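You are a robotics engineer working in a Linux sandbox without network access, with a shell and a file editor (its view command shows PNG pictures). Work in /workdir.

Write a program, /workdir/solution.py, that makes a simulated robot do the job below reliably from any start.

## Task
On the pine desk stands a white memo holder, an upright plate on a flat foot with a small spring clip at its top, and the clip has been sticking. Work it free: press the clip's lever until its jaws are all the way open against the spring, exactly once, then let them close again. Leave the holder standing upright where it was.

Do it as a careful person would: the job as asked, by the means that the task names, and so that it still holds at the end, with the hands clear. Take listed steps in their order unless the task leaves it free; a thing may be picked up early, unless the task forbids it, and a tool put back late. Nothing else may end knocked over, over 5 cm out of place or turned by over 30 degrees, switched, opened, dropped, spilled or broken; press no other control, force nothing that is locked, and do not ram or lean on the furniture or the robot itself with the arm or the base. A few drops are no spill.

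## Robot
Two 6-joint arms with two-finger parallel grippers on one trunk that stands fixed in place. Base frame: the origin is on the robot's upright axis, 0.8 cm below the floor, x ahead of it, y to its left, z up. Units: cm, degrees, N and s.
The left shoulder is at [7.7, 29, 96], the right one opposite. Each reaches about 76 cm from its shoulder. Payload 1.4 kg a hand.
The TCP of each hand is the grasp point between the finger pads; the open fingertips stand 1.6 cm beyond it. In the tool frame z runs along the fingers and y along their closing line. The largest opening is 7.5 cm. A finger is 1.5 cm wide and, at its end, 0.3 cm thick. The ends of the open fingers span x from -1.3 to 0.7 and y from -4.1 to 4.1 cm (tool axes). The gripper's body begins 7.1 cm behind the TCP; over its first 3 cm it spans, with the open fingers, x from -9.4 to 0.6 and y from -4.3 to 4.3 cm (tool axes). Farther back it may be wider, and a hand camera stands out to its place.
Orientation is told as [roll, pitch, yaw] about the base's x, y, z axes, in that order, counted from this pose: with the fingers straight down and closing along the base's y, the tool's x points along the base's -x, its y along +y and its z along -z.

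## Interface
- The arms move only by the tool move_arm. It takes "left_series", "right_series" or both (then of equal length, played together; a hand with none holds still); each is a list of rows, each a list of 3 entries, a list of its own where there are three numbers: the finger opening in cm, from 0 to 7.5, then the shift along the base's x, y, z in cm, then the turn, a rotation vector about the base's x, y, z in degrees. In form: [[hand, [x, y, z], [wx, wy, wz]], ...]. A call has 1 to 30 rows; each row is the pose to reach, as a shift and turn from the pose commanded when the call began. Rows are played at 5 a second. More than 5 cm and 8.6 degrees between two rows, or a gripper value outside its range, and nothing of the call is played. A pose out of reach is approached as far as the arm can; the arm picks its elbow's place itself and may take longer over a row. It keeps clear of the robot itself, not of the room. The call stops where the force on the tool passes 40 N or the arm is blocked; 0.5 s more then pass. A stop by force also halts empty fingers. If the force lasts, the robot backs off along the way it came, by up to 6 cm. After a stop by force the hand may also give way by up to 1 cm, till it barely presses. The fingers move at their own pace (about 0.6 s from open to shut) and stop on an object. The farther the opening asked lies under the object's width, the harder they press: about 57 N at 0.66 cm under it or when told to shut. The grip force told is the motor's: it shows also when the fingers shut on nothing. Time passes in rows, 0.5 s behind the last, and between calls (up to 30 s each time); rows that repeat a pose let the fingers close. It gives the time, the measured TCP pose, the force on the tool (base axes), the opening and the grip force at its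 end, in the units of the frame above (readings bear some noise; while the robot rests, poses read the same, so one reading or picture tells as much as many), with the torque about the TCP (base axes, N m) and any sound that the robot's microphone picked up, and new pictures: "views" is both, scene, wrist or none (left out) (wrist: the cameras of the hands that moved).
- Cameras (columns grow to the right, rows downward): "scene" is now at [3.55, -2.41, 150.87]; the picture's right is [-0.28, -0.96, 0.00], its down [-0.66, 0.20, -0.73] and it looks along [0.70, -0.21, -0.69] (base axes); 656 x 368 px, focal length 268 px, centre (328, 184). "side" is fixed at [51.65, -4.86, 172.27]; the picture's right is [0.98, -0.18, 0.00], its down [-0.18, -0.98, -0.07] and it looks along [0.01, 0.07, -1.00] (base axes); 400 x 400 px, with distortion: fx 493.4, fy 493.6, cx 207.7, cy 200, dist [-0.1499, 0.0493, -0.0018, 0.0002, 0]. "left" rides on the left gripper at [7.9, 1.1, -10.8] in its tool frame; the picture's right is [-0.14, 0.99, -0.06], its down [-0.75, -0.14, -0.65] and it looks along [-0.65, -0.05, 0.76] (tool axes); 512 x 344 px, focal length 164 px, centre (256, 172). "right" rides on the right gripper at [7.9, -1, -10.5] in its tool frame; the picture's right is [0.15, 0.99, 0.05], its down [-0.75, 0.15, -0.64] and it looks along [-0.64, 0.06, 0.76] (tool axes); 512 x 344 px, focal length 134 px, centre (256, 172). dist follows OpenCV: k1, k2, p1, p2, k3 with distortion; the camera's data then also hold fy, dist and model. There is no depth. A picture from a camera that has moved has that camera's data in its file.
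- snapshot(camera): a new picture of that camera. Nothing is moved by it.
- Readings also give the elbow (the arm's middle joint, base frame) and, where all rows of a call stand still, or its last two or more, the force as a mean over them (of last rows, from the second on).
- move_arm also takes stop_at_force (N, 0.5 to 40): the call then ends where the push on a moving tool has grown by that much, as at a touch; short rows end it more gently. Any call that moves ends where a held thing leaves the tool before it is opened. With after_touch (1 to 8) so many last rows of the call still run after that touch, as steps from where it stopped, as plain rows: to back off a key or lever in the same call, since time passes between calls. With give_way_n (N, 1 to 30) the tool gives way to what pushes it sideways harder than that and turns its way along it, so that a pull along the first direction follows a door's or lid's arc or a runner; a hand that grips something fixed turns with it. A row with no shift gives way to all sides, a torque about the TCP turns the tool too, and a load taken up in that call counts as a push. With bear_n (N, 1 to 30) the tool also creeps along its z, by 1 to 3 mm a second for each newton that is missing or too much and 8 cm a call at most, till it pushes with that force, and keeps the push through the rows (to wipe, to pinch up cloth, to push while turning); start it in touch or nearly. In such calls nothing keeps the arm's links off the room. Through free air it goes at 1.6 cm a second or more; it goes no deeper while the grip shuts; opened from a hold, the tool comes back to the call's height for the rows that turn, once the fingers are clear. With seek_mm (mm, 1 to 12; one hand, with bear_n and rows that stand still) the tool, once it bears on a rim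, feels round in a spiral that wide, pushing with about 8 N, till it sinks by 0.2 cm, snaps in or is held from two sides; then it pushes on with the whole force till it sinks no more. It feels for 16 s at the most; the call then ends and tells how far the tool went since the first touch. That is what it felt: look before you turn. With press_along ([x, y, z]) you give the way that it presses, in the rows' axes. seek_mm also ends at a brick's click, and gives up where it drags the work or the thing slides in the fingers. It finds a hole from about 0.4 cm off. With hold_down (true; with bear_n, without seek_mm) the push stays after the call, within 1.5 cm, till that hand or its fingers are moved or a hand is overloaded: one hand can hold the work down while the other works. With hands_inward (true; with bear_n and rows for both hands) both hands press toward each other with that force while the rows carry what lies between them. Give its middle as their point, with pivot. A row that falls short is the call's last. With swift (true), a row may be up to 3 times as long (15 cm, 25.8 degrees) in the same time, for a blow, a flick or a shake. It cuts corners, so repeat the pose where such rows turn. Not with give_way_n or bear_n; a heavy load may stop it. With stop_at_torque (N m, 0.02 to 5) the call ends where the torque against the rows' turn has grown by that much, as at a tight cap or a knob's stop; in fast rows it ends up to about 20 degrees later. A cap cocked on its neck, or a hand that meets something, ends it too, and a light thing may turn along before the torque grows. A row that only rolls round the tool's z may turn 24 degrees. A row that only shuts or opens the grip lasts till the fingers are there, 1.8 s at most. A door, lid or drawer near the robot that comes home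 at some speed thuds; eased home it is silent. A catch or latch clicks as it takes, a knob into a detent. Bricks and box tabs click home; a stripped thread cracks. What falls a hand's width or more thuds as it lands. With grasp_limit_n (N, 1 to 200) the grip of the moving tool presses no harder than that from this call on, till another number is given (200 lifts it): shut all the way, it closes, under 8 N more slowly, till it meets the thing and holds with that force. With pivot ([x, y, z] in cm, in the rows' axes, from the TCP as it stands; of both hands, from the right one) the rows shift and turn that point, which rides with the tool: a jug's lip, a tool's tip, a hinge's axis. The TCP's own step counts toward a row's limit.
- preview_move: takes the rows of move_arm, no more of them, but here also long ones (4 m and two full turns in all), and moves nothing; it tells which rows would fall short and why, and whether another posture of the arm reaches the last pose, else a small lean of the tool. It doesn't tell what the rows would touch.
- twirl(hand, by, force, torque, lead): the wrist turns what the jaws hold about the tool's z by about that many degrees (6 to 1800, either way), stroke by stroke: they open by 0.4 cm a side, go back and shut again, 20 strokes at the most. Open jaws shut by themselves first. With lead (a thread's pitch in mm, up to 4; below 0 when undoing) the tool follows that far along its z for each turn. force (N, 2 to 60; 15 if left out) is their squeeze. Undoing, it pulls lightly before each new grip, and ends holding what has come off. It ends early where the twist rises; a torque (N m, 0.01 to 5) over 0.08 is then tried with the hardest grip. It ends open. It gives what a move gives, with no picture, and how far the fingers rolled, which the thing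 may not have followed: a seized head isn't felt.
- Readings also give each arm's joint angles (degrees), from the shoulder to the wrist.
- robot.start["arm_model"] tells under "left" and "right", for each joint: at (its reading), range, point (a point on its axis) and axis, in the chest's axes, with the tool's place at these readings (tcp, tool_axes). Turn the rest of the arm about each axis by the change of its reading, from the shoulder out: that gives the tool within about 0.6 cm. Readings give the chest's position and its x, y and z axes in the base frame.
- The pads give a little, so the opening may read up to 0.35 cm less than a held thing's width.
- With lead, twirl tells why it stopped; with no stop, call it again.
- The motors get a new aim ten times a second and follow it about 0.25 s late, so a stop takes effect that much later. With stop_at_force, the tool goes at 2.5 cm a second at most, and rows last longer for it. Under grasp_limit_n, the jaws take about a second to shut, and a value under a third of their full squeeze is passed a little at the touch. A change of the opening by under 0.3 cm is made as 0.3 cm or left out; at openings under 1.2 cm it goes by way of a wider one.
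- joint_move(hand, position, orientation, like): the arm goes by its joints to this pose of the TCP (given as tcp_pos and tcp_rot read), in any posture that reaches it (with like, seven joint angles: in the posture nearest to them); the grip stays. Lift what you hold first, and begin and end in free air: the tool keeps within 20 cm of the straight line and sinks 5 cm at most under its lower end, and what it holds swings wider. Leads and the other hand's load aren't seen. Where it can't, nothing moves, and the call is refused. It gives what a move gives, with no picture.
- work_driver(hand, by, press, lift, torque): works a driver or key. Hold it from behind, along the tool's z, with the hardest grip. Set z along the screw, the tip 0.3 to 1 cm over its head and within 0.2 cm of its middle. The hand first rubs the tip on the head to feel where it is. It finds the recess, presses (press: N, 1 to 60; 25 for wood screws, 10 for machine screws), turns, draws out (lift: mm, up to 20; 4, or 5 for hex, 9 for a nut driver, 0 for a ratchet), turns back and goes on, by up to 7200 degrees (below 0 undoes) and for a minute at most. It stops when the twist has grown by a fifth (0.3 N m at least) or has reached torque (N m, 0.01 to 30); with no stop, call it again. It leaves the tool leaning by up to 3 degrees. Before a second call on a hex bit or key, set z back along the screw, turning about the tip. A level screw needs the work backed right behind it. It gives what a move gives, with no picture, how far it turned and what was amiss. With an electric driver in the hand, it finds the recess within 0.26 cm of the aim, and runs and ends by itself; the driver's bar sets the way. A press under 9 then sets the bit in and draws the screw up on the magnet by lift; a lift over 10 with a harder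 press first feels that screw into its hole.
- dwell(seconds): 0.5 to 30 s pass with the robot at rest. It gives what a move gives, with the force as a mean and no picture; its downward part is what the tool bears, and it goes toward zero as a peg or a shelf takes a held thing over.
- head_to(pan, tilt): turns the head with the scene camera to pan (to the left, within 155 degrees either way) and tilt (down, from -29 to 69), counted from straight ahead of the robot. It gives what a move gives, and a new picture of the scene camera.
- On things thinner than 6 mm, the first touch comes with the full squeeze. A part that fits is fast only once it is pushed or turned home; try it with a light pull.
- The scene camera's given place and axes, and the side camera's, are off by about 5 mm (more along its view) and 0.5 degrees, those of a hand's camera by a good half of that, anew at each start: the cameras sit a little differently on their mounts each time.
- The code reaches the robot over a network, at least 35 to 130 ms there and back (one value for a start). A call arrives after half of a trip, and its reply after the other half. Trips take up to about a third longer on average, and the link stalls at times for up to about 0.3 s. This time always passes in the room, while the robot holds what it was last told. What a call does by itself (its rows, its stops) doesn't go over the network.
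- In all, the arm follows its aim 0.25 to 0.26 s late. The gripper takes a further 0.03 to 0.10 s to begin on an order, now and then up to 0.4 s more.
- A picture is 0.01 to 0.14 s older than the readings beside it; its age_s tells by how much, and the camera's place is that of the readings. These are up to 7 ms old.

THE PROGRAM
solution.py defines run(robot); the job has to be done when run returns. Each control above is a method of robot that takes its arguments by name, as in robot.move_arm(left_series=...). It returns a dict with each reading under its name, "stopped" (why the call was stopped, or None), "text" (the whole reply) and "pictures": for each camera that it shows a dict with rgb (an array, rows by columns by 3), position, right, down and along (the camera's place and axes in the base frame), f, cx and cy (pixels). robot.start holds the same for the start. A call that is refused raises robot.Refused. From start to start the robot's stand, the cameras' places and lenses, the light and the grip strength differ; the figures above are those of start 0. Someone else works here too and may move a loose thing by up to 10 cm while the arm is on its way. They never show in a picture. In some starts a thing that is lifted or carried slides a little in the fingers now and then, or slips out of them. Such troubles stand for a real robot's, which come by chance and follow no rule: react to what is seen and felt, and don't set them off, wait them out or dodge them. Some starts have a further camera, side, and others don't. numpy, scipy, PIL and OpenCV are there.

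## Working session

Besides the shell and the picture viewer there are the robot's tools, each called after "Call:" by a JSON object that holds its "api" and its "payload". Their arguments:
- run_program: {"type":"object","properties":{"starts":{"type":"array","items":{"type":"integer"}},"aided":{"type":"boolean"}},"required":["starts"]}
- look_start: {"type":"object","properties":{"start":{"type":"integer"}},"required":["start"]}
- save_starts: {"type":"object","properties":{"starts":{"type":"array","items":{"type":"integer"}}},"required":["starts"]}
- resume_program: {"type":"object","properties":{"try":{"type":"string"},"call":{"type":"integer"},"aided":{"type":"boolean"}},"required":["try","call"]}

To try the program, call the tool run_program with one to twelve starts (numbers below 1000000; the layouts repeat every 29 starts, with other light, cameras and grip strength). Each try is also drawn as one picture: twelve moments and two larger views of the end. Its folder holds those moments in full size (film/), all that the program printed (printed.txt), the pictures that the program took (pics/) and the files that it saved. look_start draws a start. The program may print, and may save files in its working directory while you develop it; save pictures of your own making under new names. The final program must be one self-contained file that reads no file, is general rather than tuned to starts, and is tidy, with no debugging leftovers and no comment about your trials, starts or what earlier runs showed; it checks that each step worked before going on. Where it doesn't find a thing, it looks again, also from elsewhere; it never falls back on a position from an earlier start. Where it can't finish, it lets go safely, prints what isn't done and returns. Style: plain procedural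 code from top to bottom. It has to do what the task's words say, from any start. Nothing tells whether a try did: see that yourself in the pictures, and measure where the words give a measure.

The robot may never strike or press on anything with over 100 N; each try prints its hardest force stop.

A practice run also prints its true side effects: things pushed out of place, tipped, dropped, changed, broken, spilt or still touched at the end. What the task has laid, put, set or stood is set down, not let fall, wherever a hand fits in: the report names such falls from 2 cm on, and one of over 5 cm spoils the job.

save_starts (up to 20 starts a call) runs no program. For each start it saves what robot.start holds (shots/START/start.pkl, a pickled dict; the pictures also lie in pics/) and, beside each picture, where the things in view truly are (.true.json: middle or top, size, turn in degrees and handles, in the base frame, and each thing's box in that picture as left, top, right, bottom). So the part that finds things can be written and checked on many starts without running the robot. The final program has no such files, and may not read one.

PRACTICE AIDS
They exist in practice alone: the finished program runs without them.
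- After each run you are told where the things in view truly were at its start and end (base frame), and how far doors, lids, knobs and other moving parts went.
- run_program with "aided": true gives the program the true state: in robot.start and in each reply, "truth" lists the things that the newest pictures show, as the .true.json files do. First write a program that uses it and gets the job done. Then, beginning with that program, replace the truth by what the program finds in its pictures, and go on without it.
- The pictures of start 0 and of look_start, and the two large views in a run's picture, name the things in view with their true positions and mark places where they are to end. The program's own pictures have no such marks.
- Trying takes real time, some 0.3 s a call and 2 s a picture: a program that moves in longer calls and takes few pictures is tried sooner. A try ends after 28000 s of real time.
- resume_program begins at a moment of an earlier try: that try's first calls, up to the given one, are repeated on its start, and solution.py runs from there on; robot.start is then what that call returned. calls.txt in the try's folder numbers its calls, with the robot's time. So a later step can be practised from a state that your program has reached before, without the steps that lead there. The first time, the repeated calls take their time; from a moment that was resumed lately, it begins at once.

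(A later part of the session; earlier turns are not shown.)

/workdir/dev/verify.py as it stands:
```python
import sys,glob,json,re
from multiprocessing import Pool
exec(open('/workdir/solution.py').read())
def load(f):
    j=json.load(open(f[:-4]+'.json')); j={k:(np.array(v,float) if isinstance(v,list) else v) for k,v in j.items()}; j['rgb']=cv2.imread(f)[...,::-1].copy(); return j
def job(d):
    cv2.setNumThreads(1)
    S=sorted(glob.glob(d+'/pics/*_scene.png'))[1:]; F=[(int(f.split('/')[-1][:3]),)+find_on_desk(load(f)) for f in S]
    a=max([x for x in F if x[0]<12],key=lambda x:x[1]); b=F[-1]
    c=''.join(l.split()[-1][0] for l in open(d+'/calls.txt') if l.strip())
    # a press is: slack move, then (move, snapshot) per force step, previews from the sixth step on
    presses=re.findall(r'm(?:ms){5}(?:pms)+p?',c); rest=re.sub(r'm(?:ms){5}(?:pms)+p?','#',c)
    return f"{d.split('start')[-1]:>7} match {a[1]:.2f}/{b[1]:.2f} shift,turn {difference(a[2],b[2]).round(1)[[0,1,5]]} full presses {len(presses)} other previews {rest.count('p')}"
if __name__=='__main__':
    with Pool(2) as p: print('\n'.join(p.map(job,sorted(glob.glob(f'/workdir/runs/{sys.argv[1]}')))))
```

Call:
{"api": "run_program", "payload": {"starts": [777461,379545,320370,349432,560294,611054,272913,905397,158056,836373,471547,690218]}}

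```text
start 777461: the program ran to its end; ended at 123 s after 81 calls; force stops 0; side effects: none; picture: runs/042_start777461/film.png
truly, at the start (base frame, cm): memo holder jaw middle [64.4, -0.8, 89.1], turned to -0.0 degrees (shut 0.0, open 25.0); blue phone stand back rest middle [54.4, -28.3, 80.6], turned to 27.0 degrees (shut 10.0, open 84.0); blue phone stand middle [54.4, -28.4, 76.4], turned -157.0 degrees; mouse middle [46.4, -42.5, 77.8], turned -126.0 degrees; mouse pad middle [45.9, -41.6, 75.9], turned -151.0 degrees; memo holder middle [65.1, -0.2, 82.4], turned -50.0 degrees; mouse left button middle [49.3, -43.3, 78.8], slid to -0.0 (shut 0.0, open 0.2); mouse right button middle [48.0, -45.0, 78.8], slid to -0.0 (shut 0.0, open 0.2); pine desk right first drawer middle [35.4, -36.7, 64.7], slid to 0.0 (shut 0.0, open 40.0); keyboard number pad three key middle [66.3, -26.1, 77.8], slid to -0.0 (shut 0.0, open 0.3); answering machine page key middle [61.3, -37.3, 79.3], slid to -0.0 (shut 0.0, open 0.2); keyboard number pad zero key middle [67.8, -22.1, 77.8], slid to -0.0 (shut 0.0, open 0.3); keyboard number pad two key middle [67.7, -24.8, 77.8], slid to -0.0 (shut 0.0, open 0.3); answering machine erase key middle [63.4, -35.9, 79.3], slid to -0.0 (shut 0.0, open 0.2)
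truly, at the end (base frame, cm): memo holder jaw middle [64.1, -1.1, 89.1], turned to -0.0 degrees (shut 0.0, open 25.0); blue phone stand back rest middle [54.4, -28.3, 80.6], turned to 27.0 degrees (shut 10.0, open 84.0); mouse middle [46.4, -42.5, 77.8], turned -126.0 degrees; blue phone stand middle [54.4, -28.4, 76.4], turned -157.0 degrees; mouse left button middle [49.3, -43.3, 78.8], slid to -0.0 (shut 0.0, open 0.2); mouse pad middle [45.9, -41.6, 75.9], turned -151.0 degrees; mouse right button middle [48.0, -45.0, 78.8], slid to -0.0 (shut 0.0, open 0.2); answering machine page key middle [61.3, -37.3, 79.3], slid to -0.0 (shut 0.0, open 0.2); cordless phone end key middle [65.3, -40.8, 86.6], slid to -0.0 (shut 0.0, open 0.1); answering machine erase key middle [63.4, -35.9, 79.3], slid to -0.0 (shut 0.0, open 0.2); cordless phone call key middle [67.1, -39.6, 86.6], slid to -0.0 (shut 0.0, open 0.1); answering machine play key middle [65.6, -34.5, 79.3], slid to -0.0 (shut 0.0, open 0.2); cordless phone middle [66.8, -41.1, 84.8], turned -147.0 degrees; address book middle [33.0, -52.5, 76.4], turned -132.0 degrees; keyboard number pad three key middle [66.3, -26.1, 77.8], slid to -0.0 (shut 0.0, open 0.3); keyboard number pad six key middle [67.6, -27.5, 77.8], slid to -0.0 (shut 0.0, open 0.3)
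truly, parts that move: memo holder jaw turns from 0 (shut) to 25 (open) degrees: -0 at the start, -0 to 25 on the way, -0 at the end; blue phone stand back rest turns from 10 (shut) to 84 (open) degrees: 27 at the start, 27 to 27 on the way, 27 at the end; mouse left button slides from 0 (shut) to 2 (open) mm: -0 at the start, -0 to -0 on the way, -0 at the end; mouse right button slides from 0 (shut) to 2 (open) mm: -0 at the start, -0 to -0 on the way, -0 at the end; pine desk right first drawer slides from 0 (shut) to 400 (open) mm: 0 at the start, 0 to 0 on the way, 0 at the end; keyboard number pad three key slides from 0 (shut) to 3 (open) mm: -0 at the start, -0 to -0 on the way, -0 at the end; answering machine page key slides from 0 (shut) to 2 (open) mm: -0 at the start, -0 to -0 on the way, -0 at the end; keyboard number pad zero key slides from 0 (shut) to 3 (open) mm: -0 at the start, -0 to -0 on the way, -0 at the end
Done.

start 379545: the program ran to its end; ended at 127 s after 82 calls; force stops 0; side effects: none; picture: runs/042_start379545/film.png
truly, at the start (base frame, cm): memo holder jaw middle [63.9, -2.8, 90.6], turned to -0.0 degrees (shut 0.0, open 25.0); blue phone stand back rest middle [54.4, -30.2, 80.5], turned to 27.0 degrees (shut 10.0, open 84.0); blue phone stand middle [54.4, -30.3, 76.5], turned 174.0 degrees; mouse middle [46.3, -43.9, 77.9], turned -114.0 degrees; mouse pad middle [45.6, -43.2, 76.0], turned -139.0 degrees; memo holder middle [63.8, -1.8, 83.2], turned 3.0 degrees; pine desk right first drawer middle [34.3, -38.5, 64.8], slid to 0.0 (shut 0.0, open 40.0)
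truly, at the end (base frame, cm): memo holder jaw middle [64.2, -1.9, 90.6], turned to -0.0 degrees (shut 0.0, open 25.0); blue phone stand back rest middle [54.4, -30.2, 80.5], turned to 27.0 degrees (shut 10.0, open 84.0); blue phone stand middle [54.4, -30.3, 76.5], turned 174.0 degrees; mouse middle [46.3, -43.9, 77.9], turned -114.0 degrees; mouse left button middle [49.3, -44.0, 78.8], slid to -0.0 (shut 0.0, open 0.2); mouse pad middle [45.6, -43.2, 76.0], turned -139.0 degrees; answering machine page key middle [60.1, -39.9, 79.3], slid to -0.0 (shut 0.0, open 0.2); cordless phone end key middle [64.0, -43.4, 86.6], slid to -0.0 (shut 0.0, open 0.1); answering machine erase key middle [62.3, -38.5, 79.3], slid to -0.0 (shut 0.0, open 0.2); keyboard number pad three key middle [65.5, -28.8, 77.8], slid to -0.0 (shut 0.0, open 0.3); cordless phone middle [65.5, -43.8, 84.8], turned -149.0 degrees; keyboard number pad two key middle [66.9, -27.6, 77.8], slid to -0.0 (shut 0.0, open 0.3); keyboard number pad six key middle [66.7, -30.2, 77.8], slid to -0.0 (shut 0.0, open 0.3); keyboard number pad zero key middle [67.1, -24.9, 77.8], slid to -0.0 (shut 0.0, open 0.3); keyboard number pad five key middle [68.2, -29.0, 77.8], slid to -0.0 (shut 0.0, open 0.3); answering machine middle [64.2, -41.6, 78.8], turned -149.0 degrees
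truly, parts that move: memo holder jaw turns from 0 (shut) to 25 (open) degrees: -0 at the start, -0 to 25 on the way, -0 at the end; blue phone stand back rest turns from 10 (shut) to 84 (open) degrees: 27 at the start, 27 to 27 on the way, 27 at the end; pine desk right first drawer slides from 0 (shut) to 400 (open) mm: 0 at the start, 0 to 0 on the way, 0 at the end; keyboard number pad three key slides from 0 (shut) to 3 (open) mm: -0 at the start, -0 to -0 on the way, -0 at the end; keyboard number pad two key slides from 0 (shut) to 3 (open) mm: -0 at the start, -0 to -0 on the way, -0 at the end; keyboard number pad six key slides from 0 (shut) to 3 (open) mm: -0 at the start, -0 to -0 on the way, -0 at the end; keyboard number pad zero key slides from 0 (shut) to 3 (open) mm: -0 at the start, -0 to -0 on the way, -0 at the end; keyboard number pad five key slides from 0 (shut) to 3 (open) mm: -0 at the start, -0 to -0 on the way, -0 at the end
Done.

start 320370: the program ran to its end; ended at 127 s after 81 calls; force stops 0; side effects: none; picture: runs/042_start320370/film.png
truly, at the start (base frame, cm): memo holder jaw middle [65.3, 1.8, 89.8], turned to -0.0 degrees (shut 0.0, open 25.0); blue phone stand back rest middle [56.8, -26.3, 80.2], turned to 27.0 degrees (shut 10.0, open 84.0); blue phone stand middle [56.9, -26.3, 76.1], turned -110.0 degrees; mouse middle [48.1, -39.2, 77.5], turned -135.0 degrees; mouse pad middle [47.7, -38.2, 75.6], turned -160.0 degrees; mouse left button middle [50.9, -40.4, 78.4], slid to -0.0 (shut 0.0, open 0.2); mouse right button middle [49.3, -41.9, 78.4], slid to -0.0 (shut 0.0, open 0.2); pine desk right first drawer middle [37.7, -35.5, 64.4], slid to 0.0 (shut 0.0, open 40.0); memo holder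 middle [65.8, 2.6, 82.6], turned -30.0 degrees; answering machine page key middle [63.6, -35.2, 78.9], slid to -0.0 (shut 0.0, open 0.2); address book middle [35.9, -51.4, 76.0], turned -130.0 degrees; keyboard number pad three key middle [68.2, -23.5, 77.4], slid to -0.0 (shut 0.0, open 0.3); keyboard number pad zero key middle [68.9, -19.4, 77.4], slid to -0.0 (shut 0.0, open 0.3)
truly, at the end (base frame, cm): memo holder jaw middle [65.7, 1.0, 89.8], turned to -0.0 degrees (shut 0.0, open 25.0); blue phone stand back rest middle [56.8, -26.3, 80.2], turned to 27.0 degrees (shut 10.0, open 84.0); mouse middle [48.1, -39.2, 77.5], turned -135.0 degrees; mouse left button middle [50.9, -40.4, 78.4], slid to -0.0 (shut 0.0, open 0.2); mouse pad middle [47.7, -38.2, 75.6], turned -160.0 degrees; mouse right button middle [49.3, -41.9, 78.4], slid to -0.0 (shut 0.0, open 0.2); blue phone stand middle [56.9, -26.3, 76.1], turned -110.0 degrees; answering machine page key middle [63.6, -35.2, 78.9], slid to -0.0 (shut 0.0, open 0.2); cordless phone end key middle [67.7, -38.5, 86.2], slid to -0.0 (shut 0.0, open 0.1); address book middle [35.9, -51.4, 76.0], turned -130.0 degrees; answering machine erase key middle [65.7, -33.7, 78.9], slid to -0.0 (shut 0.0, open 0.2); cordless phone call key middle [69.5, -37.2, 86.2], slid to -0.0 (shut 0.0, open 0.1); answering machine play key middle [67.8, -32.2, 78.9], slid to -0.0 (shut 0.0, open 0.2); cordless phone middle [69.3, -38.8, 84.4], turned -145.0 degrees; pine desk right first drawer middle [37.7, -35.5, 64.4], slid to 0.0 (shut 0.0, open 40.0); cordless phone hash key middle [67.5, -38.6, 80.2], slid to -0.0 (shut 0.0, open 0.1)
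truly, parts that move: memo holder jaw turns from 0 (shut) to 25 (open) degrees: -0 at the start, -0 to 25 on the way, -0 at the end; blue phone stand back rest turns from 10 (shut) to 84 (open) degrees: 27 at the start, 27 to 27 on the way, 27 at the end; mouse left button slides from 0 (shut) to 2 (open) mm: -0 at the start, -0 to -0 on the way, -0 at the end; mouse right button slides from 0 (shut) to 2 (open) mm: -0 at the start, -0 to -0 on the way, -0 at the end; pine desk right first drawer slides from 0 (shut) to 400 (open) mm: 0 at the start, 0 to 0 on the way, 0 at the end; answering machine page key slides from 0 (shut) to 2 (open) mm: -0 at the start, -0 to -0 on the way, -0 at the end; keyboard number pad three key slides from 0 (shut) to 3 (open) mm: -0 at the start, -0 to -0 on the way, -0 at the end; keyboard number pad zero key slides from 0 (shut) to 3 (open) mm: -0 at the start, -0 to -0 on the way, -0 at the end
Done.

start 349432: the program ran to its end; ended at 124 s after 78 calls; force stops 0; side effects: none; picture: runs/042_start349432/film.png
truly, at the start (base frame, cm): memo holder jaw middle [65.3, 8.9, 88.8], turned to -0.0 degrees (shut 0.0, open 25.0); mouse middle [47.4, -31.9, 77.3], turned -126.0 degrees; mouse pad middle [46.9, -31.0, 75.4], turned -151.0 degrees; blue phone stand back rest middle [58.6, -21.8, 80.1], turned to 27.0 degrees (shut 10.0, open 84.0); memo holder middle [65.2, 9.8, 82.0], turned 6.0 degrees; mouse left button middle [50.4, -32.7, 78.3], slid to -0.0 (shut 0.0, open 0.2); mouse right button middle [49.1, -34.5, 78.3], slid to -0.0 (shut 0.0, open 0.2); blue phone stand middle [58.7, -21.9, 75.9], turned -152.0 degrees
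truly, at the end (base frame, cm): memo holder jaw middle [65.8, 9.4, 88.8], turned to -0.0 degrees (shut 0.0, open 25.0); mouse middle [47.4, -31.9, 77.3], turned -126.0 degrees; mouse right button middle [49.1, -34.5, 78.3], slid to -0.0 (shut 0.0, open 0.2); mouse left button middle [50.4, -32.7, 78.3], slid to -0.0 (shut 0.0, open 0.2); mouse pad middle [46.9, -31.0, 75.4], turned -151.0 degrees; blue phone stand back rest middle [58.6, -21.8, 80.1], turned to 27.0 degrees (shut 10.0, open 84.0); blue phone stand middle [58.7, -21.9, 75.9], turned -152.0 degrees; address book middle [38.5, -47.9, 75.8], turned -125.0 degrees; answering machine page key middle [64.8, -29.4, 78.7], slid to -0.0 (shut 0.0, open 0.2); answering machine erase key middle [66.8, -27.8, 78.7], slid to -0.0 (shut 0.0, open 0.2); cordless phone middle [70.7, -32.6, 84.2], turned -140.0 degrees; pine desk right first drawer middle [39.0, -31.9, 64.1], slid to 0.0 (shut 0.0, open 40.0); answering machine play key middle [68.8, -26.1, 78.7], slid to -0.0 (shut 0.0, open 0.2); memo pad middle [48.6, -54.9, 77.8], turned -136.0 degrees; puzzle pad middle [68.7, -43.4, 84.0], turned -145.0 degrees; postcard box middle [48.6, -54.5, 76.3], turned -126.0 degrees
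truly, parts that move: memo holder jaw turns from 0 (shut) to 25 (open) degrees: -0 at the start, -0 to 25 on the way, -0 at the end; blue phone stand back rest turns from 10 (shut) to 84 (open) degrees: 27 at the start, 27 to 27 on the way, 27 at the end; mouse left button slides from 0 (shut) to 2 (open) mm: -0 at the start, -0 to -0 on the way, -0 at the end; mouse right button slides from 0 (shut) to 2 (open) mm: -0 at the start, -0 to -0 on the way, -0 at the end; answering machine page key slides from 0 (shut) to 2 (open) mm: -0 at the start, -0 to -0 on the way, -0 at the end; answering machine erase key slides from 0 (shut) to 2 (open) mm: -0 at the start, -0 to -0 on the way, -0 at the end; pine desk right first drawer slides from 0 (shut) to 400 (open) mm: 0 at the start, 0 to 0 on the way, 0 at the end; answering machine play key slides from 0 (shut) to 2 (open) mm: -0 at the start, -0 to -0 on the way, -0 at the end
Done.

start 560294: the program ran to its end; ended at 142 s after 95 calls; force stops 0; side effects: none; picture: runs/042_start560294/film.png
truly, at the start (base frame, cm): memo holder jaw middle [75.2, -1.6, 87.7], turned to -0.0 degrees (shut 0.0, open 25.0); mouse middle [53.7, -42.4, 76.7], turned -105.0 degrees; mouse pad middle [52.9, -41.7, 74.8], turned -130.0 degrees; mouse left button middle [56.7, -42.0, 77.7], slid to -0.0 (shut 0.0, open 0.2)
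truly, at the end (base frame, cm): memo holder jaw middle [74.8, -2.3, 87.7], turned to -0.0 degrees (shut 0.0, open 25.0); mouse middle [53.7, -42.4, 76.7], turned -105.0 degrees; mouse left button middle [56.7, -42.0, 77.7], slid to -0.0 (shut 0.0, open 0.2); mouse pad middle [52.9, -41.7, 74.8], turned -130.0 degrees; mouse right button middle [56.2, -44.2, 77.7], slid to -0.0 (shut 0.0, open 0.2); blue phone stand back rest middle [66.2, -31.3, 79.4], turned to 27.0 degrees (shut 10.0, open 84.0); blue phone stand middle [66.2, -31.3, 75.3], turned -154.0 degrees; address book middle [42.8, -55.0, 75.2], turned -132.0 degrees; pine desk right first drawer middle [45.2, -39.2, 63.6], slid to 0.0 (shut 0.0, open 40.0); answering machine page key middle [71.0, -39.9, 78.1], slid to -0.0 (shut 0.0, open 0.2); answering machine erase key middle [73.2, -38.5, 78.1], slid to -0.0 (shut 0.0, open 0.2); answering machine play key middle [75.4, -37.0, 78.1], slid to -0.0 (shut 0.0, open 0.2); keyboard number pad three key middle [76.1, -28.6, 76.6], slid to -0.0 (shut 0.0, open 0.3); cordless phone middle [76.6, -43.7, 83.6], turned -147.0 degrees
truly, parts that move: memo holder jaw turns from 0 (shut) to 25 (open) degrees: -0 at the start, -0 to 25 on the way, -0 at the end; mouse left button slides from 0 (shut) to 2 (open) mm: -0 at the start, -0 to -0 on the way, -0 at the end; mouse right button slides from 0 (shut) to 2 (open) mm: -0 at the start, -0 to -0 on the way, -0 at the end; blue phone stand back rest turns from 10 (shut) to 84 (open) degrees: 27 at the start, 27 to 27 on the way, 27 at the end; pine desk right first drawer slides from 0 (shut) to 400 (open) mm: 0 at the start, 0 to 0 on the way, 0 at the end; answering machine page key slides from 0 (shut)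 to 2 (open) mm: -0 at the start, -0 to -0 on the way, -0 at the end; answering machine erase key slides from 0 (shut) to 2 (open) mm: -0 at the start, -0 to -0 on the way, -0 at the end; answering machine play key slides from 0 (shut) to 2 (open) mm: -0 at the start, -0 to -0 on the way, -0 at the end
Done.

start 611054: the program ran to its end; ended at 265 s after 183 calls; force stops 0; side effects: none; picture: runs/042_start611054/film.png
truly, at the start (base frame, cm): memo holder jaw middle [71.8, 6.9, 89.4], turned to -0.0 degrees (shut 0.0, open 25.0); blue phone stand back rest middle [63.9, -22.3, 79.4], turned to 27.0 degrees (shut 10.0, open 84.0); mouse middle [54.8, -34.9, 76.9], turned -131.0 degrees; mouse pad middle [54.3, -33.9, 75.0], turned -156.0 degrees; mouse left button middle [57.6, -35.9, 77.8], slid to -0.0 (shut 0.0, open 0.2); mouse right button middle [56.2, -37.6, 77.8], slid to -0.0 (shut 0.0, open 0.2); blue phone stand middle [64.0, -22.3, 75.4], turned -156.0 degrees; pine desk right first drawer middle [45.2, -32.5, 63.7], slid to 0.0 (shut 0.0, open 40.0)
truly, at the end (base frame, cm): memo holder jaw middle [71.1, 6.2, 89.4], turned to -0.0 degrees (shut 0.0, open 25.0); mouse middle [54.8, -34.9, 76.9], turned -131.0 degrees; mouse right button middle [56.2, -37.6, 77.8], slid to -0.0 (shut 0.0, open 0.2); mouse pad middle [54.3, -33.9, 75.0], turned -156.0 degrees; mouse left button middle [57.6, -35.9, 77.8], slid to -0.0 (shut 0.0, open 0.2); blue phone stand back rest middle [63.9, -22.3, 79.4], turned to 27.0 degrees (shut 10.0, open 84.0); address book middle [44.1, -48.5, 75.3], turned -128.0 degrees; blue phone stand middle [64.0, -22.3, 75.4], turned -156.0 degrees; pine desk right first drawer middle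 [45.2, -32.5, 63.7], slid to 0.0 (shut 0.0, open 40.0); answering machine page key middle [71.0, -31.1, 78.3], slid to -0.0 (shut 0.0, open 0.2); memo pad middle [53.9, -55.9, 77.4], turned -139.0 degrees; cordless phone end key middle [75.3, -34.2, 85.6], slid to -0.0 (shut 0.0, open 0.1); postcard box middle [53.9, -55.5, 75.9], turned -129.0 degrees; answering machine erase key middle [73.1, -29.5, 78.3], slid to -0.0 (shut 0.0, open 0.2); cordless phone call key middle [77.0, -32.8, 85.6], slid to -0.0 (shut 0.0, open 0.1); cordless phone middle [76.8, -34.4, 83.8], turned -143.0 degrees
truly, parts that move: memo holder jaw turns from 0 (shut) to 25 (open) degrees: -0 at the start, -0 to 25 on the way, -0 at the end; blue phone stand back rest turns from 10 (shut) to 84 (open) degrees: 27 at the start, 27 to 27 on the way, 27 at the end; mouse left button slides from 0 (shut) to 2 (open) mm: -0 at the start, -0 to -0 on the way, -0 at the end; mouse right button slides from 0 (shut) to 2 (open) mm: -0 at the start, -0 to -0 on the way, -0 at the end; pine desk right first drawer slides from 0 (shut) to 400 (open) mm: 0 at the start, 0 to 0 on the way, 0 at the end; answering machine page key slides from 0 (shut) to 2 (open) mm: -0 at the start, -0 to -0 on the way, -0 at the end; cordless phone end key slides from 0 (shut) to 1 (open) mm: -0 at the start, -0 to -0 on the way, -0 at the end; answering machine erase key slides from 0 (shut) to 2 (open) mm: -0 at the start, -0 to -0 on the way, -0 at the end
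Trouble: the holding finger is not clear of the jaw
Done.

start 272913: the program ran to its end; ended at 127 s after 80 calls; force stops 0; side effects: none; picture: runs/042_start272913/film.png
truly, at the start (base frame, cm): memo holder jaw middle [68.6, 13.8, 88.6], turned to -0.0 degrees (shut 0.0, open 25.0); mouse middle [51.9, -28.1, 76.6], turned -92.0 degrees; mouse pad middle [51.0, -27.6, 74.7], turned -117.0 degrees; mouse left button middle [54.8, -27.1, 77.6], slid to -0.0 (shut 0.0, open 0.2); mouse right button middle [54.7, -29.3, 77.6], slid to -0.0 (shut 0.0, open 0.2); blue phone stand back rest middle [63.1, -16.5, 79.5], turned to 27.0 degrees (shut 10.0, open 84.0); memo holder middle [68.4, 14.7, 81.5], turned 14.0 degrees; blue phone stand middle [63.2, -16.5, 75.2], turned -137.0 degrees; pine desk right first drawer middle [43.5, -27.9, 63.4], slid to 0.0 (shut 0.0, open 40.0)
truly, at the end (base frame, cm): memo holder jaw middle [68.6, 14.4, 88.6], turned to -0.0 degrees (shut 0.0, open 25.0); mouse middle [51.9, -28.1, 76.6], turned -92.0 degrees; mouse left button middle [54.8, -27.1, 77.6], slid to -0.0 (shut 0.0, open 0.2); mouse right button middle [54.7, -29.3, 77.6], slid to -0.0 (shut 0.0, open 0.2); mouse pad middle [51.0, -27.6, 74.7], turned -117.0 degrees; address book middle [43.3, -43.9, 75.1], turned -124.0 degrees; blue phone stand back rest middle [63.1, -16.5, 79.5], turned to 27.0 degrees (shut 10.0, open 84.0); memo pad middle [53.6, -50.7, 77.1], turned -135.0 degrees; blue phone stand middle [63.2, -16.5, 75.2], turned -137.0 degrees; pine desk right first drawer middle [43.5, -27.9, 63.4], slid to 0.0 (shut 0.0, open 40.0); postcard box middle [53.6, -50.3, 75.6], turned -125.0 degrees; answering machine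 page key middle [69.1, -24.8, 78.0], slid to -0.0 (shut 0.0, open 0.2); cordless phone end key middle [73.6, -27.7, 85.3], slid to -0.0 (shut 0.0, open 0.1); memo holder middle [68.4, 15.3, 81.5], turned 14.0 degrees; answering machine erase key middle [71.1, -23.1, 78.0], slid to -0.0 (shut 0.0, open 0.2); cordless phone call key middle [75.3, -26.2, 85.3], slid to -0.0 (shut 0.0, open 0.1)
truly, parts that move: memo holder jaw turns from 0 (shut) to 25 (open) degrees: -0 at the start, -0 to 25 on the way, -0 at the end; mouse left button slides from 0 (shut) to 2 (open) mm: -0 at the start, -0 to -0 on the way, -0 at the end; mouse right button slides from 0 (shut) to 2 (open) mm: -0 at the start, -0 to -0 on the way, -0 at the end; blue phone stand back rest turns from 10 (shut) to 84 (open) degrees: 27 at the start, 27 to 27 on the way, 27 at the end; pine desk right first drawer slides from 0 (shut) to 400 (open) mm: 0 at the start, 0 to 0 on the way, 0 at the end; answering machine page key slides from 0 (shut) to 2 (open) mm: -0 at the start, -0 to -0 on the way, -0 at the end; cordless phone end key slides from 0 (shut) to 1 (open) mm: -0 at the start, -0 to -0 on the way, -0 at the end; answering machine erase key slides from 0 (shut) to 2 (open) mm: -0 at the start, -0 to -0 on the way, -0 at the end
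Done.

start 905397: the program ran to its end; ended at 125 s after 82 calls; force stops 0; side effects: none; picture: runs/042_start905397/film.png
truly, at the start (base frame, cm): memo holder jaw middle [63.1, -2.8, 88.5], turned to -0.0 degrees (shut 0.0, open 25.0); blue phone stand back rest middle [54.2, -30.6, 79.4], turned to 27.0 degrees (shut 10.0, open 84.0); blue phone stand middle [54.2, -30.7, 75.4], turned -174.0 degrees; mouse middle [41.4, -43.9, 76.8], turned -154.0 degrees; mouse pad middle [41.4, -42.9, 74.9], turned -179.0 degrees; mouse right button middle [41.6, -46.9, 77.8], slid to -0.0 (shut 0.0, open 0.2); memo holder middle [64.0, -2.9, 81.6], turned -99.0 degrees; pine desk right first drawer middle [33.8, -38.8, 63.7], slid to 0.0 (shut 0.0, open 40.0); answering machine page key middle [59.6, -40.5, 78.2], slid to -0.0 (shut 0.0, open 0.2); keyboard number pad three key middle [65.2, -29.5, 76.7], slid to -0.0 (shut 0.0, open 0.3); keyboard number pad zero key middle [66.9, -25.6, 76.7], slid to -0.0 (shut 0.0, open 0.3)
truly, at the end (base frame, cm): memo holder jaw middle [63.2, -3.2, 88.5], turned to -0.0 degrees (shut 0.0, open 25.0); blue phone stand back rest middle [54.2, -30.6, 79.4], turned to 27.0 degrees (shut 10.0, open 84.0); mouse middle [41.4, -43.9, 76.8], turned -154.0 degrees; blue phone stand middle [54.2, -30.7, 75.4], turned -174.0 degrees; mouse pad middle [41.4, -42.9, 74.9], turned -179.0 degrees; answering machine page key middle [59.6, -40.5, 78.2], slid to -0.0 (shut 0.0, open 0.2); cordless phone end key middle [63.5, -44.2, 85.5], slid to -0.0 (shut 0.0, open 0.1); answering machine erase key middle [61.9, -39.2, 78.2], slid to -0.0 (shut 0.0, open 0.2); cordless phone call key middle [65.4, -43.0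, 85.5], slid to -0.0 (shut 0.0, open 0.1); answering machine play key middle [64.1, -37.9, 78.2], slid to -0.0 (shut 0.0, open 0.2); keyboard number pad three key middle [65.2, -29.5, 76.7], slid to -0.0 (shut 0.0, open 0.3); cordless phone five key middle [64.4, -43.6, 82.2], slid to -0.0 (shut 0.0, open 0.1); cordless phone middle [65.0, -44.6, 83.7], turned -150.0 degrees; keyboard number pad two key middle [66.6, -28.3, 76.7], slid to -0.0 (shut 0.0, open 0.3); keyboard number pad six key middle [66.4, -31.0, 76.7], slid to -0.0 (shut 0.0, open 0.3); keyboard number pad zero key middle [66.9, -25.6, 76.7], slid to -0.0 (shut 0.0, open 0.3)
truly, parts that move: memo holder jaw turns from 0 (shut) to 25 (open) degrees: -0 at the start, -0 to 25 on the way, -0 at the end; blue phone stand back rest turns from 10 (shut) to 84 (open) degrees: 27 at the start, 27 to 27 on the way, 27 at the end; mouse right button slides from 0 (shut) to 2 (open) mm: -0 at the start, -0 to -0 on the way, -0 at the end; pine desk right first drawer slides from 0 (shut) to 400 (open) mm: 0 at the start, 0 to 0 on the way, 0 at the end; answering machine page key slides from 0 (shut) to 2 (open) mm: -0 at the start, -0 to -0 on the way, -0 at the end; keyboard number pad three key slides from 0 (shut) to 3 (open) mm: -0 at the start, -0 to -0 on the way, -0 at the end; keyboard number pad zero key slides from 0 (shut) to 3 (open) mm: -0 at the start, -0 to -0 on the way, -0 at the end; answering machine erase key slides from 0 (shut) to 2 (open) mm: -0 at the start, -0 to -0 on the way, -0 at the end
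Done.

start 158056: the program ran to its end; ended at 120 s after 78 calls; force stops 0; side effects: none; picture: runs/042_start158056/film.png
truly, at the start (base frame, cm): memo holder jaw middle [68.4, 5.8, 89.5], turned to -0.0 degrees (shut 0.0, open 25.0); mouse left button middle [54.6, -36.2, 78.0], slid to -0.0 (shut 0.0, open 0.2)
truly, at the end (base frame, cm): memo holder jaw middle [68.2, 5.7, 89.5], turned to -0.0 degrees (shut 0.0, open 25.0); mouse left button middle [54.6, -36.2, 78.0], slid to -0.0 (shut 0.0, open 0.2); mouse middle [52.5, -38.3, 77.1], turned -67.0 degrees; mouse right button middle [55.5, -38.2, 78.0], slid to -0.0 (shut 0.0, open 0.2); mouse pad middle [51.4, -38.2, 75.2], turned -92.0 degrees; blue phone stand back rest middle [62.4, -26.5, 79.9], turned to 27.0 degrees (shut 10.0, open 84.0); blue phone stand middle [62.4, -26.5, 75.7], turned -121.0 degrees; address book middle [41.5, -50.8, 75.5], turned -128.0 degrees; answering machine page key middle [68.5, -33.6, 78.5], slid to -0.0 (shut 0.0, open 0.2); pine desk right first drawer middle [42.7, -34.9, 63.9], slid to 0.0 (shut 0.0, open 40.0); answering machine erase key middle [70.6, -32.0, 78.5], slid to -0.0 (shut 0.0, open 0.2); cordless phone middle [74.3, -37.0, 84.0], turned -143.0 degrees; answering machine play key middle [72.7, -30.4, 78.5], slid to -0.0 (shut 0.0, open 0.2); memo pad middle [51.2, -58.3, 77.8], turned -139.0 degrees; keyboard number pad three key middle [72.1, -21.7, 77.0], slid to -0.0 (shut 0.0, open 0.3); postcard box middle [51.3, -57.9, 76.2], turned -129.0 degrees
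truly, parts that move: memo holder jaw turns from 0 (shut) to 25 (open) degrees: -0 at the start, -0 to 25 on the way, -0 at the end; mouse left button slides from 0 (shut) to 2 (open) mm: -0 at the start, -0 to -0 on the way, -0 at the end; mouse right button slides from 0 (shut) to 2 (open) mm: -0 at the start, -0 to -0 on the way, -0 at the end; blue phone stand back rest turns from 10 (shut) to 84 (open) degrees: 27 at the start, 27 to 27 on the way, 27 at the end; pine desk right first drawer slides from 0 (shut) to 400 (open) mm: 0 at the start, 0 to 0 on the way, 0 at the end; answering machine page key slides from 0 (shut) to 2 (open) mm: -0 at the start, -0 to -0 on the way, -0 at the end; answering machine erase key slides from 0 (shut) to 2 (open) mm: -0 at the start, -0 to -0 on the way, -0 at the end; answering machine play key slides from 0 (shut) to 2 (open) mm: -0 at the start, -0 to -0 on the way, -0 at the end
Done.

start 836373: the program ran to its end; ended at 119 s after 81 calls; force stops 0; side effects: none; picture: runs/042_start836373/film.png
truly, at the start (base frame, cm): memo holder jaw middle [64.1, 7.6, 89.3], turned to -0.0 degrees (shut 0.0, open 25.0); memo holder middle [64.7, 8.3, 82.5], turned -41.0 degrees; mouse middle [47.2, -33.3, 77.9], turned -152.0 degrees; mouse pad middle [47.2, -32.3, 76.0], turned -177.0 degrees; mouse right button middle [47.6, -36.3, 78.8], slid to -0.0 (shut 0.0, open 0.2); mouse left button middle [49.6, -35.2, 78.8], slid to -0.0 (shut 0.0, open 0.2); blue phone stand back rest middle [60.0, -22.8, 80.4], turned to 27.0 degrees (shut 10.0, open 84.0); blue phone stand middle [60.0, -22.9, 76.4], turned -128.0 degrees
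truly, at the end (base frame, cm): memo holder jaw middle [64.1, 7.0, 89.3], turned to -0.0 degrees (shut 0.0, open 25.0); mouse right button middle [47.6, -36.3, 78.8], slid to -0.0 (shut 0.0, open 0.2); mouse middle [47.2, -33.3, 77.9], turned -152.0 degrees; mouse left button middle [49.6, -35.2, 78.8], slid to -0.0 (shut 0.0, open 0.2); mouse pad middle [47.2, -32.3, 76.0], turned -177.0 degrees; blue phone stand back rest middle [60.0, -22.8, 80.4], turned to 27.0 degrees (shut 10.0, open 84.0); address book middle [40.5, -48.7, 76.4], turned -124.0 degrees; blue phone stand middle [60.0, -22.9, 76.4], turned -128.0 degrees; answering machine page key middle [66.2, -29.6, 79.3], slid to -0.0 (shut 0.0, open 0.2); cordless phone end key middle [70.7, -32.5, 86.6], slid to -0.0 (shut 0.0, open 0.1); answering machine erase key middle [68.2, -27.9, 79.3], slid to -0.0 (shut 0.0, open 0.2); pine desk right first drawer middle [40.6, -32.7, 64.7], slid to 0.0 (shut 0.0, open 40.0); cordless phone call key middle [72.4, -31.0, 86.6], slid to -0.0 (shut 0.0, open 0.1); cordless phone middle [72.3, -32.6, 84.8], turned -139.0 degrees; memo holder middle [64.7, 7.7, 82.5], turned -42.0 degrees; answering machine play key middle [70.2, -26.2, 79.3], slid to -0.0 (shut 0.0, open 0.2)
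truly, parts that move: memo holder jaw turns from 0 (shut) to 25 (open) degrees: -0 at the start, -0 to 25 on the way, -0 at the end; mouse right button slides from 0 (shut) to 2 (open) mm: -0 at the start, -0 to -0 on the way, -0 at the end; mouse left button slides from 0 (shut) to 2 (open) mm: -0 at the start, -0 to -0 on the way, -0 at the end; blue phone stand back rest turns from 10 (shut) to 84 (open) degrees: 27 at the start, 27 to 27 on the way, 27 at the end; answering machine page key slides from 0 (shut) to 2 (open) mm: -0 at the start, -0 to -0 on the way, -0 at the end; cordless phone end key slides from 0 (shut) to 1 (open) mm: -0 at the start, -0 to -0 on the way, -0 at the end; pine desk right first drawer slides from 0 (shut) to 400 (open) mm: 0 at the start, 0 to 0 on the way, 0 at the end; answering machine erase key slides from 0 (shut) to 2 (open) mm: -0 at the start, -0 to -0 on the way, -0 at the end
Done.

start 471547: the program ran to its end; ended at 128 s after 81 calls; force stops 0; side effects: none; picture: runs/042_start471547/film.png
truly, at the start (base frame, cm): memo holder jaw middle [65.3, 1.8, 89.8], turned to -0.0 degrees (shut 0.0, open 25.0); blue phone stand back rest middle [56.8, -26.3, 80.2], turned to 27.0 degrees (shut 10.0, open 84.0); blue phone stand middle [56.9, -26.3, 76.1], turned -110.0 degrees; memo holder middle [65.8, 2.6, 82.6], turned -30.0 degrees; mouse middle [48.1, -39.2, 77.5], turned -135.0 degrees; mouse pad middle [47.7, -38.2, 75.6], turned -160.0 degrees
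truly, at the end (base frame, cm): memo holder jaw middle [65.1, 1.4, 89.8], turned to -0.0 degrees (shut 0.0, open 25.0); blue phone stand back rest middle [56.8, -26.3, 80.2], turned to 27.0 degrees (shut 10.0, open 84.0); mouse middle [48.1, -39.2, 77.5], turned -135.0 degrees; mouse left button middle [50.9, -40.4, 78.4], slid to -0.0 (shut 0.0, open 0.2); mouse pad middle [47.7, -38.2, 75.6], turned -160.0 degrees; mouse right button middle [49.3, -41.9, 78.4], slid to -0.0 (shut 0.0, open 0.2); blue phone stand middle [56.9, -26.3, 76.1], turned -110.0 degrees; answering machine page key middle [63.6, -35.2, 78.9], slid to -0.0 (shut 0.0, open 0.2); address book middle [35.9, -51.4, 76.0], turned -130.0 degrees; answering machine erase key middle [65.7, -33.7, 78.9], slid to -0.0 (shut 0.0, open 0.2); answering machine play key middle [67.8, -32.2, 78.9], slid to -0.0 (shut 0.0, open 0.2); pine desk right first drawer middle [37.7, -35.5, 64.4], slid to 0.0 (shut 0.0, open 40.0); cordless phone middle [69.3, -38.8, 84.4], turned -145.0 degrees; keyboard number pad three key middle [68.2, -23.5, 77.4], slid to -0.0 (shut 0.0, open 0.3); answering machine middle [67.8, -36.6, 78.4], turned -145.0 degrees; keyboard number pad two key middle [69.3, -22.0, 77.4], slid to -0.0 (shut 0.0, open 0.3)
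truly, parts that move: memo holder jaw turns from 0 (shut) to 25 (open) degrees: -0 at the start, -0 to 25 on the way, -0 at the end; blue phone stand back rest turns from 10 (shut) to 84 (open) degrees: 27 at the start, 27 to 27 on the way, 27 at the end; mouse left button slides from 0 (shut) to 2 (open) mm: -0 at the start, -0 to -0 on the way, -0 at the end; mouse right button slides from 0 (shut) to 2 (open) mm: -0 at the start, -0 to -0 on the way, -0 at the end; answering machine page key slides from 0 (shut) to 2 (open) mm: -0 at the start, -0 to -0 on the way, -0 at the end; answering machine erase key slides from 0 (shut) to 2 (open) mm: -0 at the start, -0 to -0 on the way, -0 at the end; pine desk right first drawer slides from 0 (shut) to 400 (open) mm: 0 at the start, 0 to 0 on the way, 0 at the end; answering machine play key slides from 0 (shut) to 2 (open) mm: -0 at the start, -0 to -0 on the way, -0 at the end
Done.

start 690218: the program ran to its end; ended at 124 s after 80 calls; force stops 0; side effects: none; picture: runs/042_start690218/film.png
truly, at the start (base frame, cm): memo holder jaw middle [65.3, 13.3, 89.7], turned to -0.0 degrees (shut 0.0, open 25.0); memo holder middle [66.3, 13.6, 82.1], turned -73.0 degrees; blue phone stand back rest middle [60.2, -16.4, 79.4], turned to 27.0 degrees (shut 10.0, open 84.0); mouse middle [50.7, -28.1, 76.7], turned -148.0 degrees; mouse pad middle [50.6, -27.1, 74.7], turned -173.0 degrees; blue phone stand middle [60.2, -16.4, 75.2], turned -134.0 degrees
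truly, at the end (base frame, cm): memo holder jaw middle [65.4, 13.4, 89.7], turned to -0.0 degrees (shut 0.0, open 25.0); mouse right button middle [51.2, -31.1, 77.6], slid to -0.0 (shut 0.0, open 0.2); mouse middle [50.7, -28.1, 76.7], turned -148.0 degrees; mouse left button middle [53.1, -29.9, 77.6], slid to -0.0 (shut 0.0, open 0.2); mouse pad middle [50.6, -27.1, 74.7], turned -173.0 degrees; address book middle [41.6, -43.5, 75.1], turned -124.0 degrees; blue phone stand back rest middle [60.2, -16.4, 79.4], turned to 27.0 degrees (shut 10.0, open 84.0); blue phone stand middle [60.2, -16.4, 75.2], turned -134.0 degrees; memo pad middle [51.9, -50.2, 77.2], turned -135.0 degrees; postcard box middle [51.9, -49.8, 75.6], turned -125.0 degrees; cordless phone end key middle [71.8, -27.2, 85.3], slid to -0.0 (shut 0.0, open 0.1); answering machine page key middle [67.4, -24.3, 78.0], slid to -0.0 (shut 0.0, open 0.2); pine desk right first drawer middle [41.7, -27.5, 63.5], slid to 0.0 (shut 0.0, open 40.0); memo holder middle [66.3, 13.7, 82.1], turned -72.0 degrees; cordless phone call key middle [73.5, -25.7, 85.3], slid to -0.0 (shut 0.0, open 0.1); answering machine erase key middle [69.3, -22.6, 78.0], slid to -0.0 (shut 0.0, open 0.2)
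truly, parts that move: memo holder jaw turns from 0 (shut) to 25 (open) degrees: -0 at the start, -0 to 25 on the way, -0 at the end; blue phone stand back rest turns from 10 (shut) to 84 (open) degrees: 27 at the start, 27 to 27 on the way, 27 at the end; answering machine page key slides from 0 (shut) to 2 (open) mm: -0 at the start, -0 to -0 on the way, -0 at the end; cordless phone end key slides from 0 (shut) to 1 (open) mm: -0 at the start, -0 to -0 on the way, -0 at the end; pine desk right first drawer slides from 0 (shut) to 400 (open) mm: 0 at the start, 0 to 0 on the way, 0 at the end; cordless phone call key slides from 0 (shut) to 1 (open) mm: -0 at the start, -0 to -0 on the way, -0 at the end; answering machine erase key slides from 0 (shut) to 2 (open) mm: -0 at the start, -0 to -0 on the way, -0 at the end; keyboard left key slides from 0 (shut) to 3 (open) mm: -0 at the start, -0 to -0 on the way, -0 at the end
Done.
```

```bash
cd /workdir/dev; python verify.py '042_*'; cmp solution_v042.py ../solution.py && echo same; wc -l ../solution.py; grep -n 'TRACE\|open(\|pickle\|imwrite\|np.save\|truth' ../solution.py
```

```text
 158056 match 0.97/0.97 shift,turn [-0.2 -0.1 -1.3] full presses 1 other previews 0
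 272913 match 0.96/0.96 shift,turn [-0.   0.6  0.5] full presses 1 other previews 0
 320370 match 0.94/0.95 shift,turn [ 0.4 -0.8 -3.2] full presses 1 other previews 0
 349432 match 0.98/0.98 shift,turn [ 0.5  0.5 -1.1] full presses 1 other previews 0
 379545 match 0.91/0.94 shift,turn [0.3 1.  2.5] full presses 1 other previews 0
 471547 match 0.96/0.96 shift,turn [-0.2 -0.4 -2.4] full presses 1 other previews 0
 560294 match 0.95/0.94 shift,turn [-0.4 -0.5  7.8] full presses 1 other previews 0
 611054 match 0.95/0.96 shift,turn [-0.8 -0.4 16. ] full presses 1 other previews 0
 690218 match 0.96/0.96 shift,turn [0.  0.1 1.6] full presses 1 other previews 0
 777461 match 0.96/0.96 shift,turn [-0.3 -0.3 -1. ] full presses 1 other previews 0
 836373 match 0.96/0.96 shift,turn [-0.  -0.6 -1.5] full presses 1 other previews 0
 905397 match 0.98/0.98 shift,turn [ 0.1 -0.4 -0.2] full presses 1 other previews 0
same
1011 ../solution.py
```

```bash
cd /workdir; ls runs | tail -15; cat runs/042_start611054/printed.txt | head -40; ls runs/042_start611054
```

```text
041_start414435
041_start678139
041_start718940
042_start158056
042_start272913
042_start320370
042_start349432
042_start379545
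042_start471547
042_start560294
042_start611054
042_start690218
042_start777461
042_start836373
042_start905397
Trouble: the holding finger is not clear of the jaw
Done.
calls.txt
film
film.png
pics
printed.txt
solution.py
```

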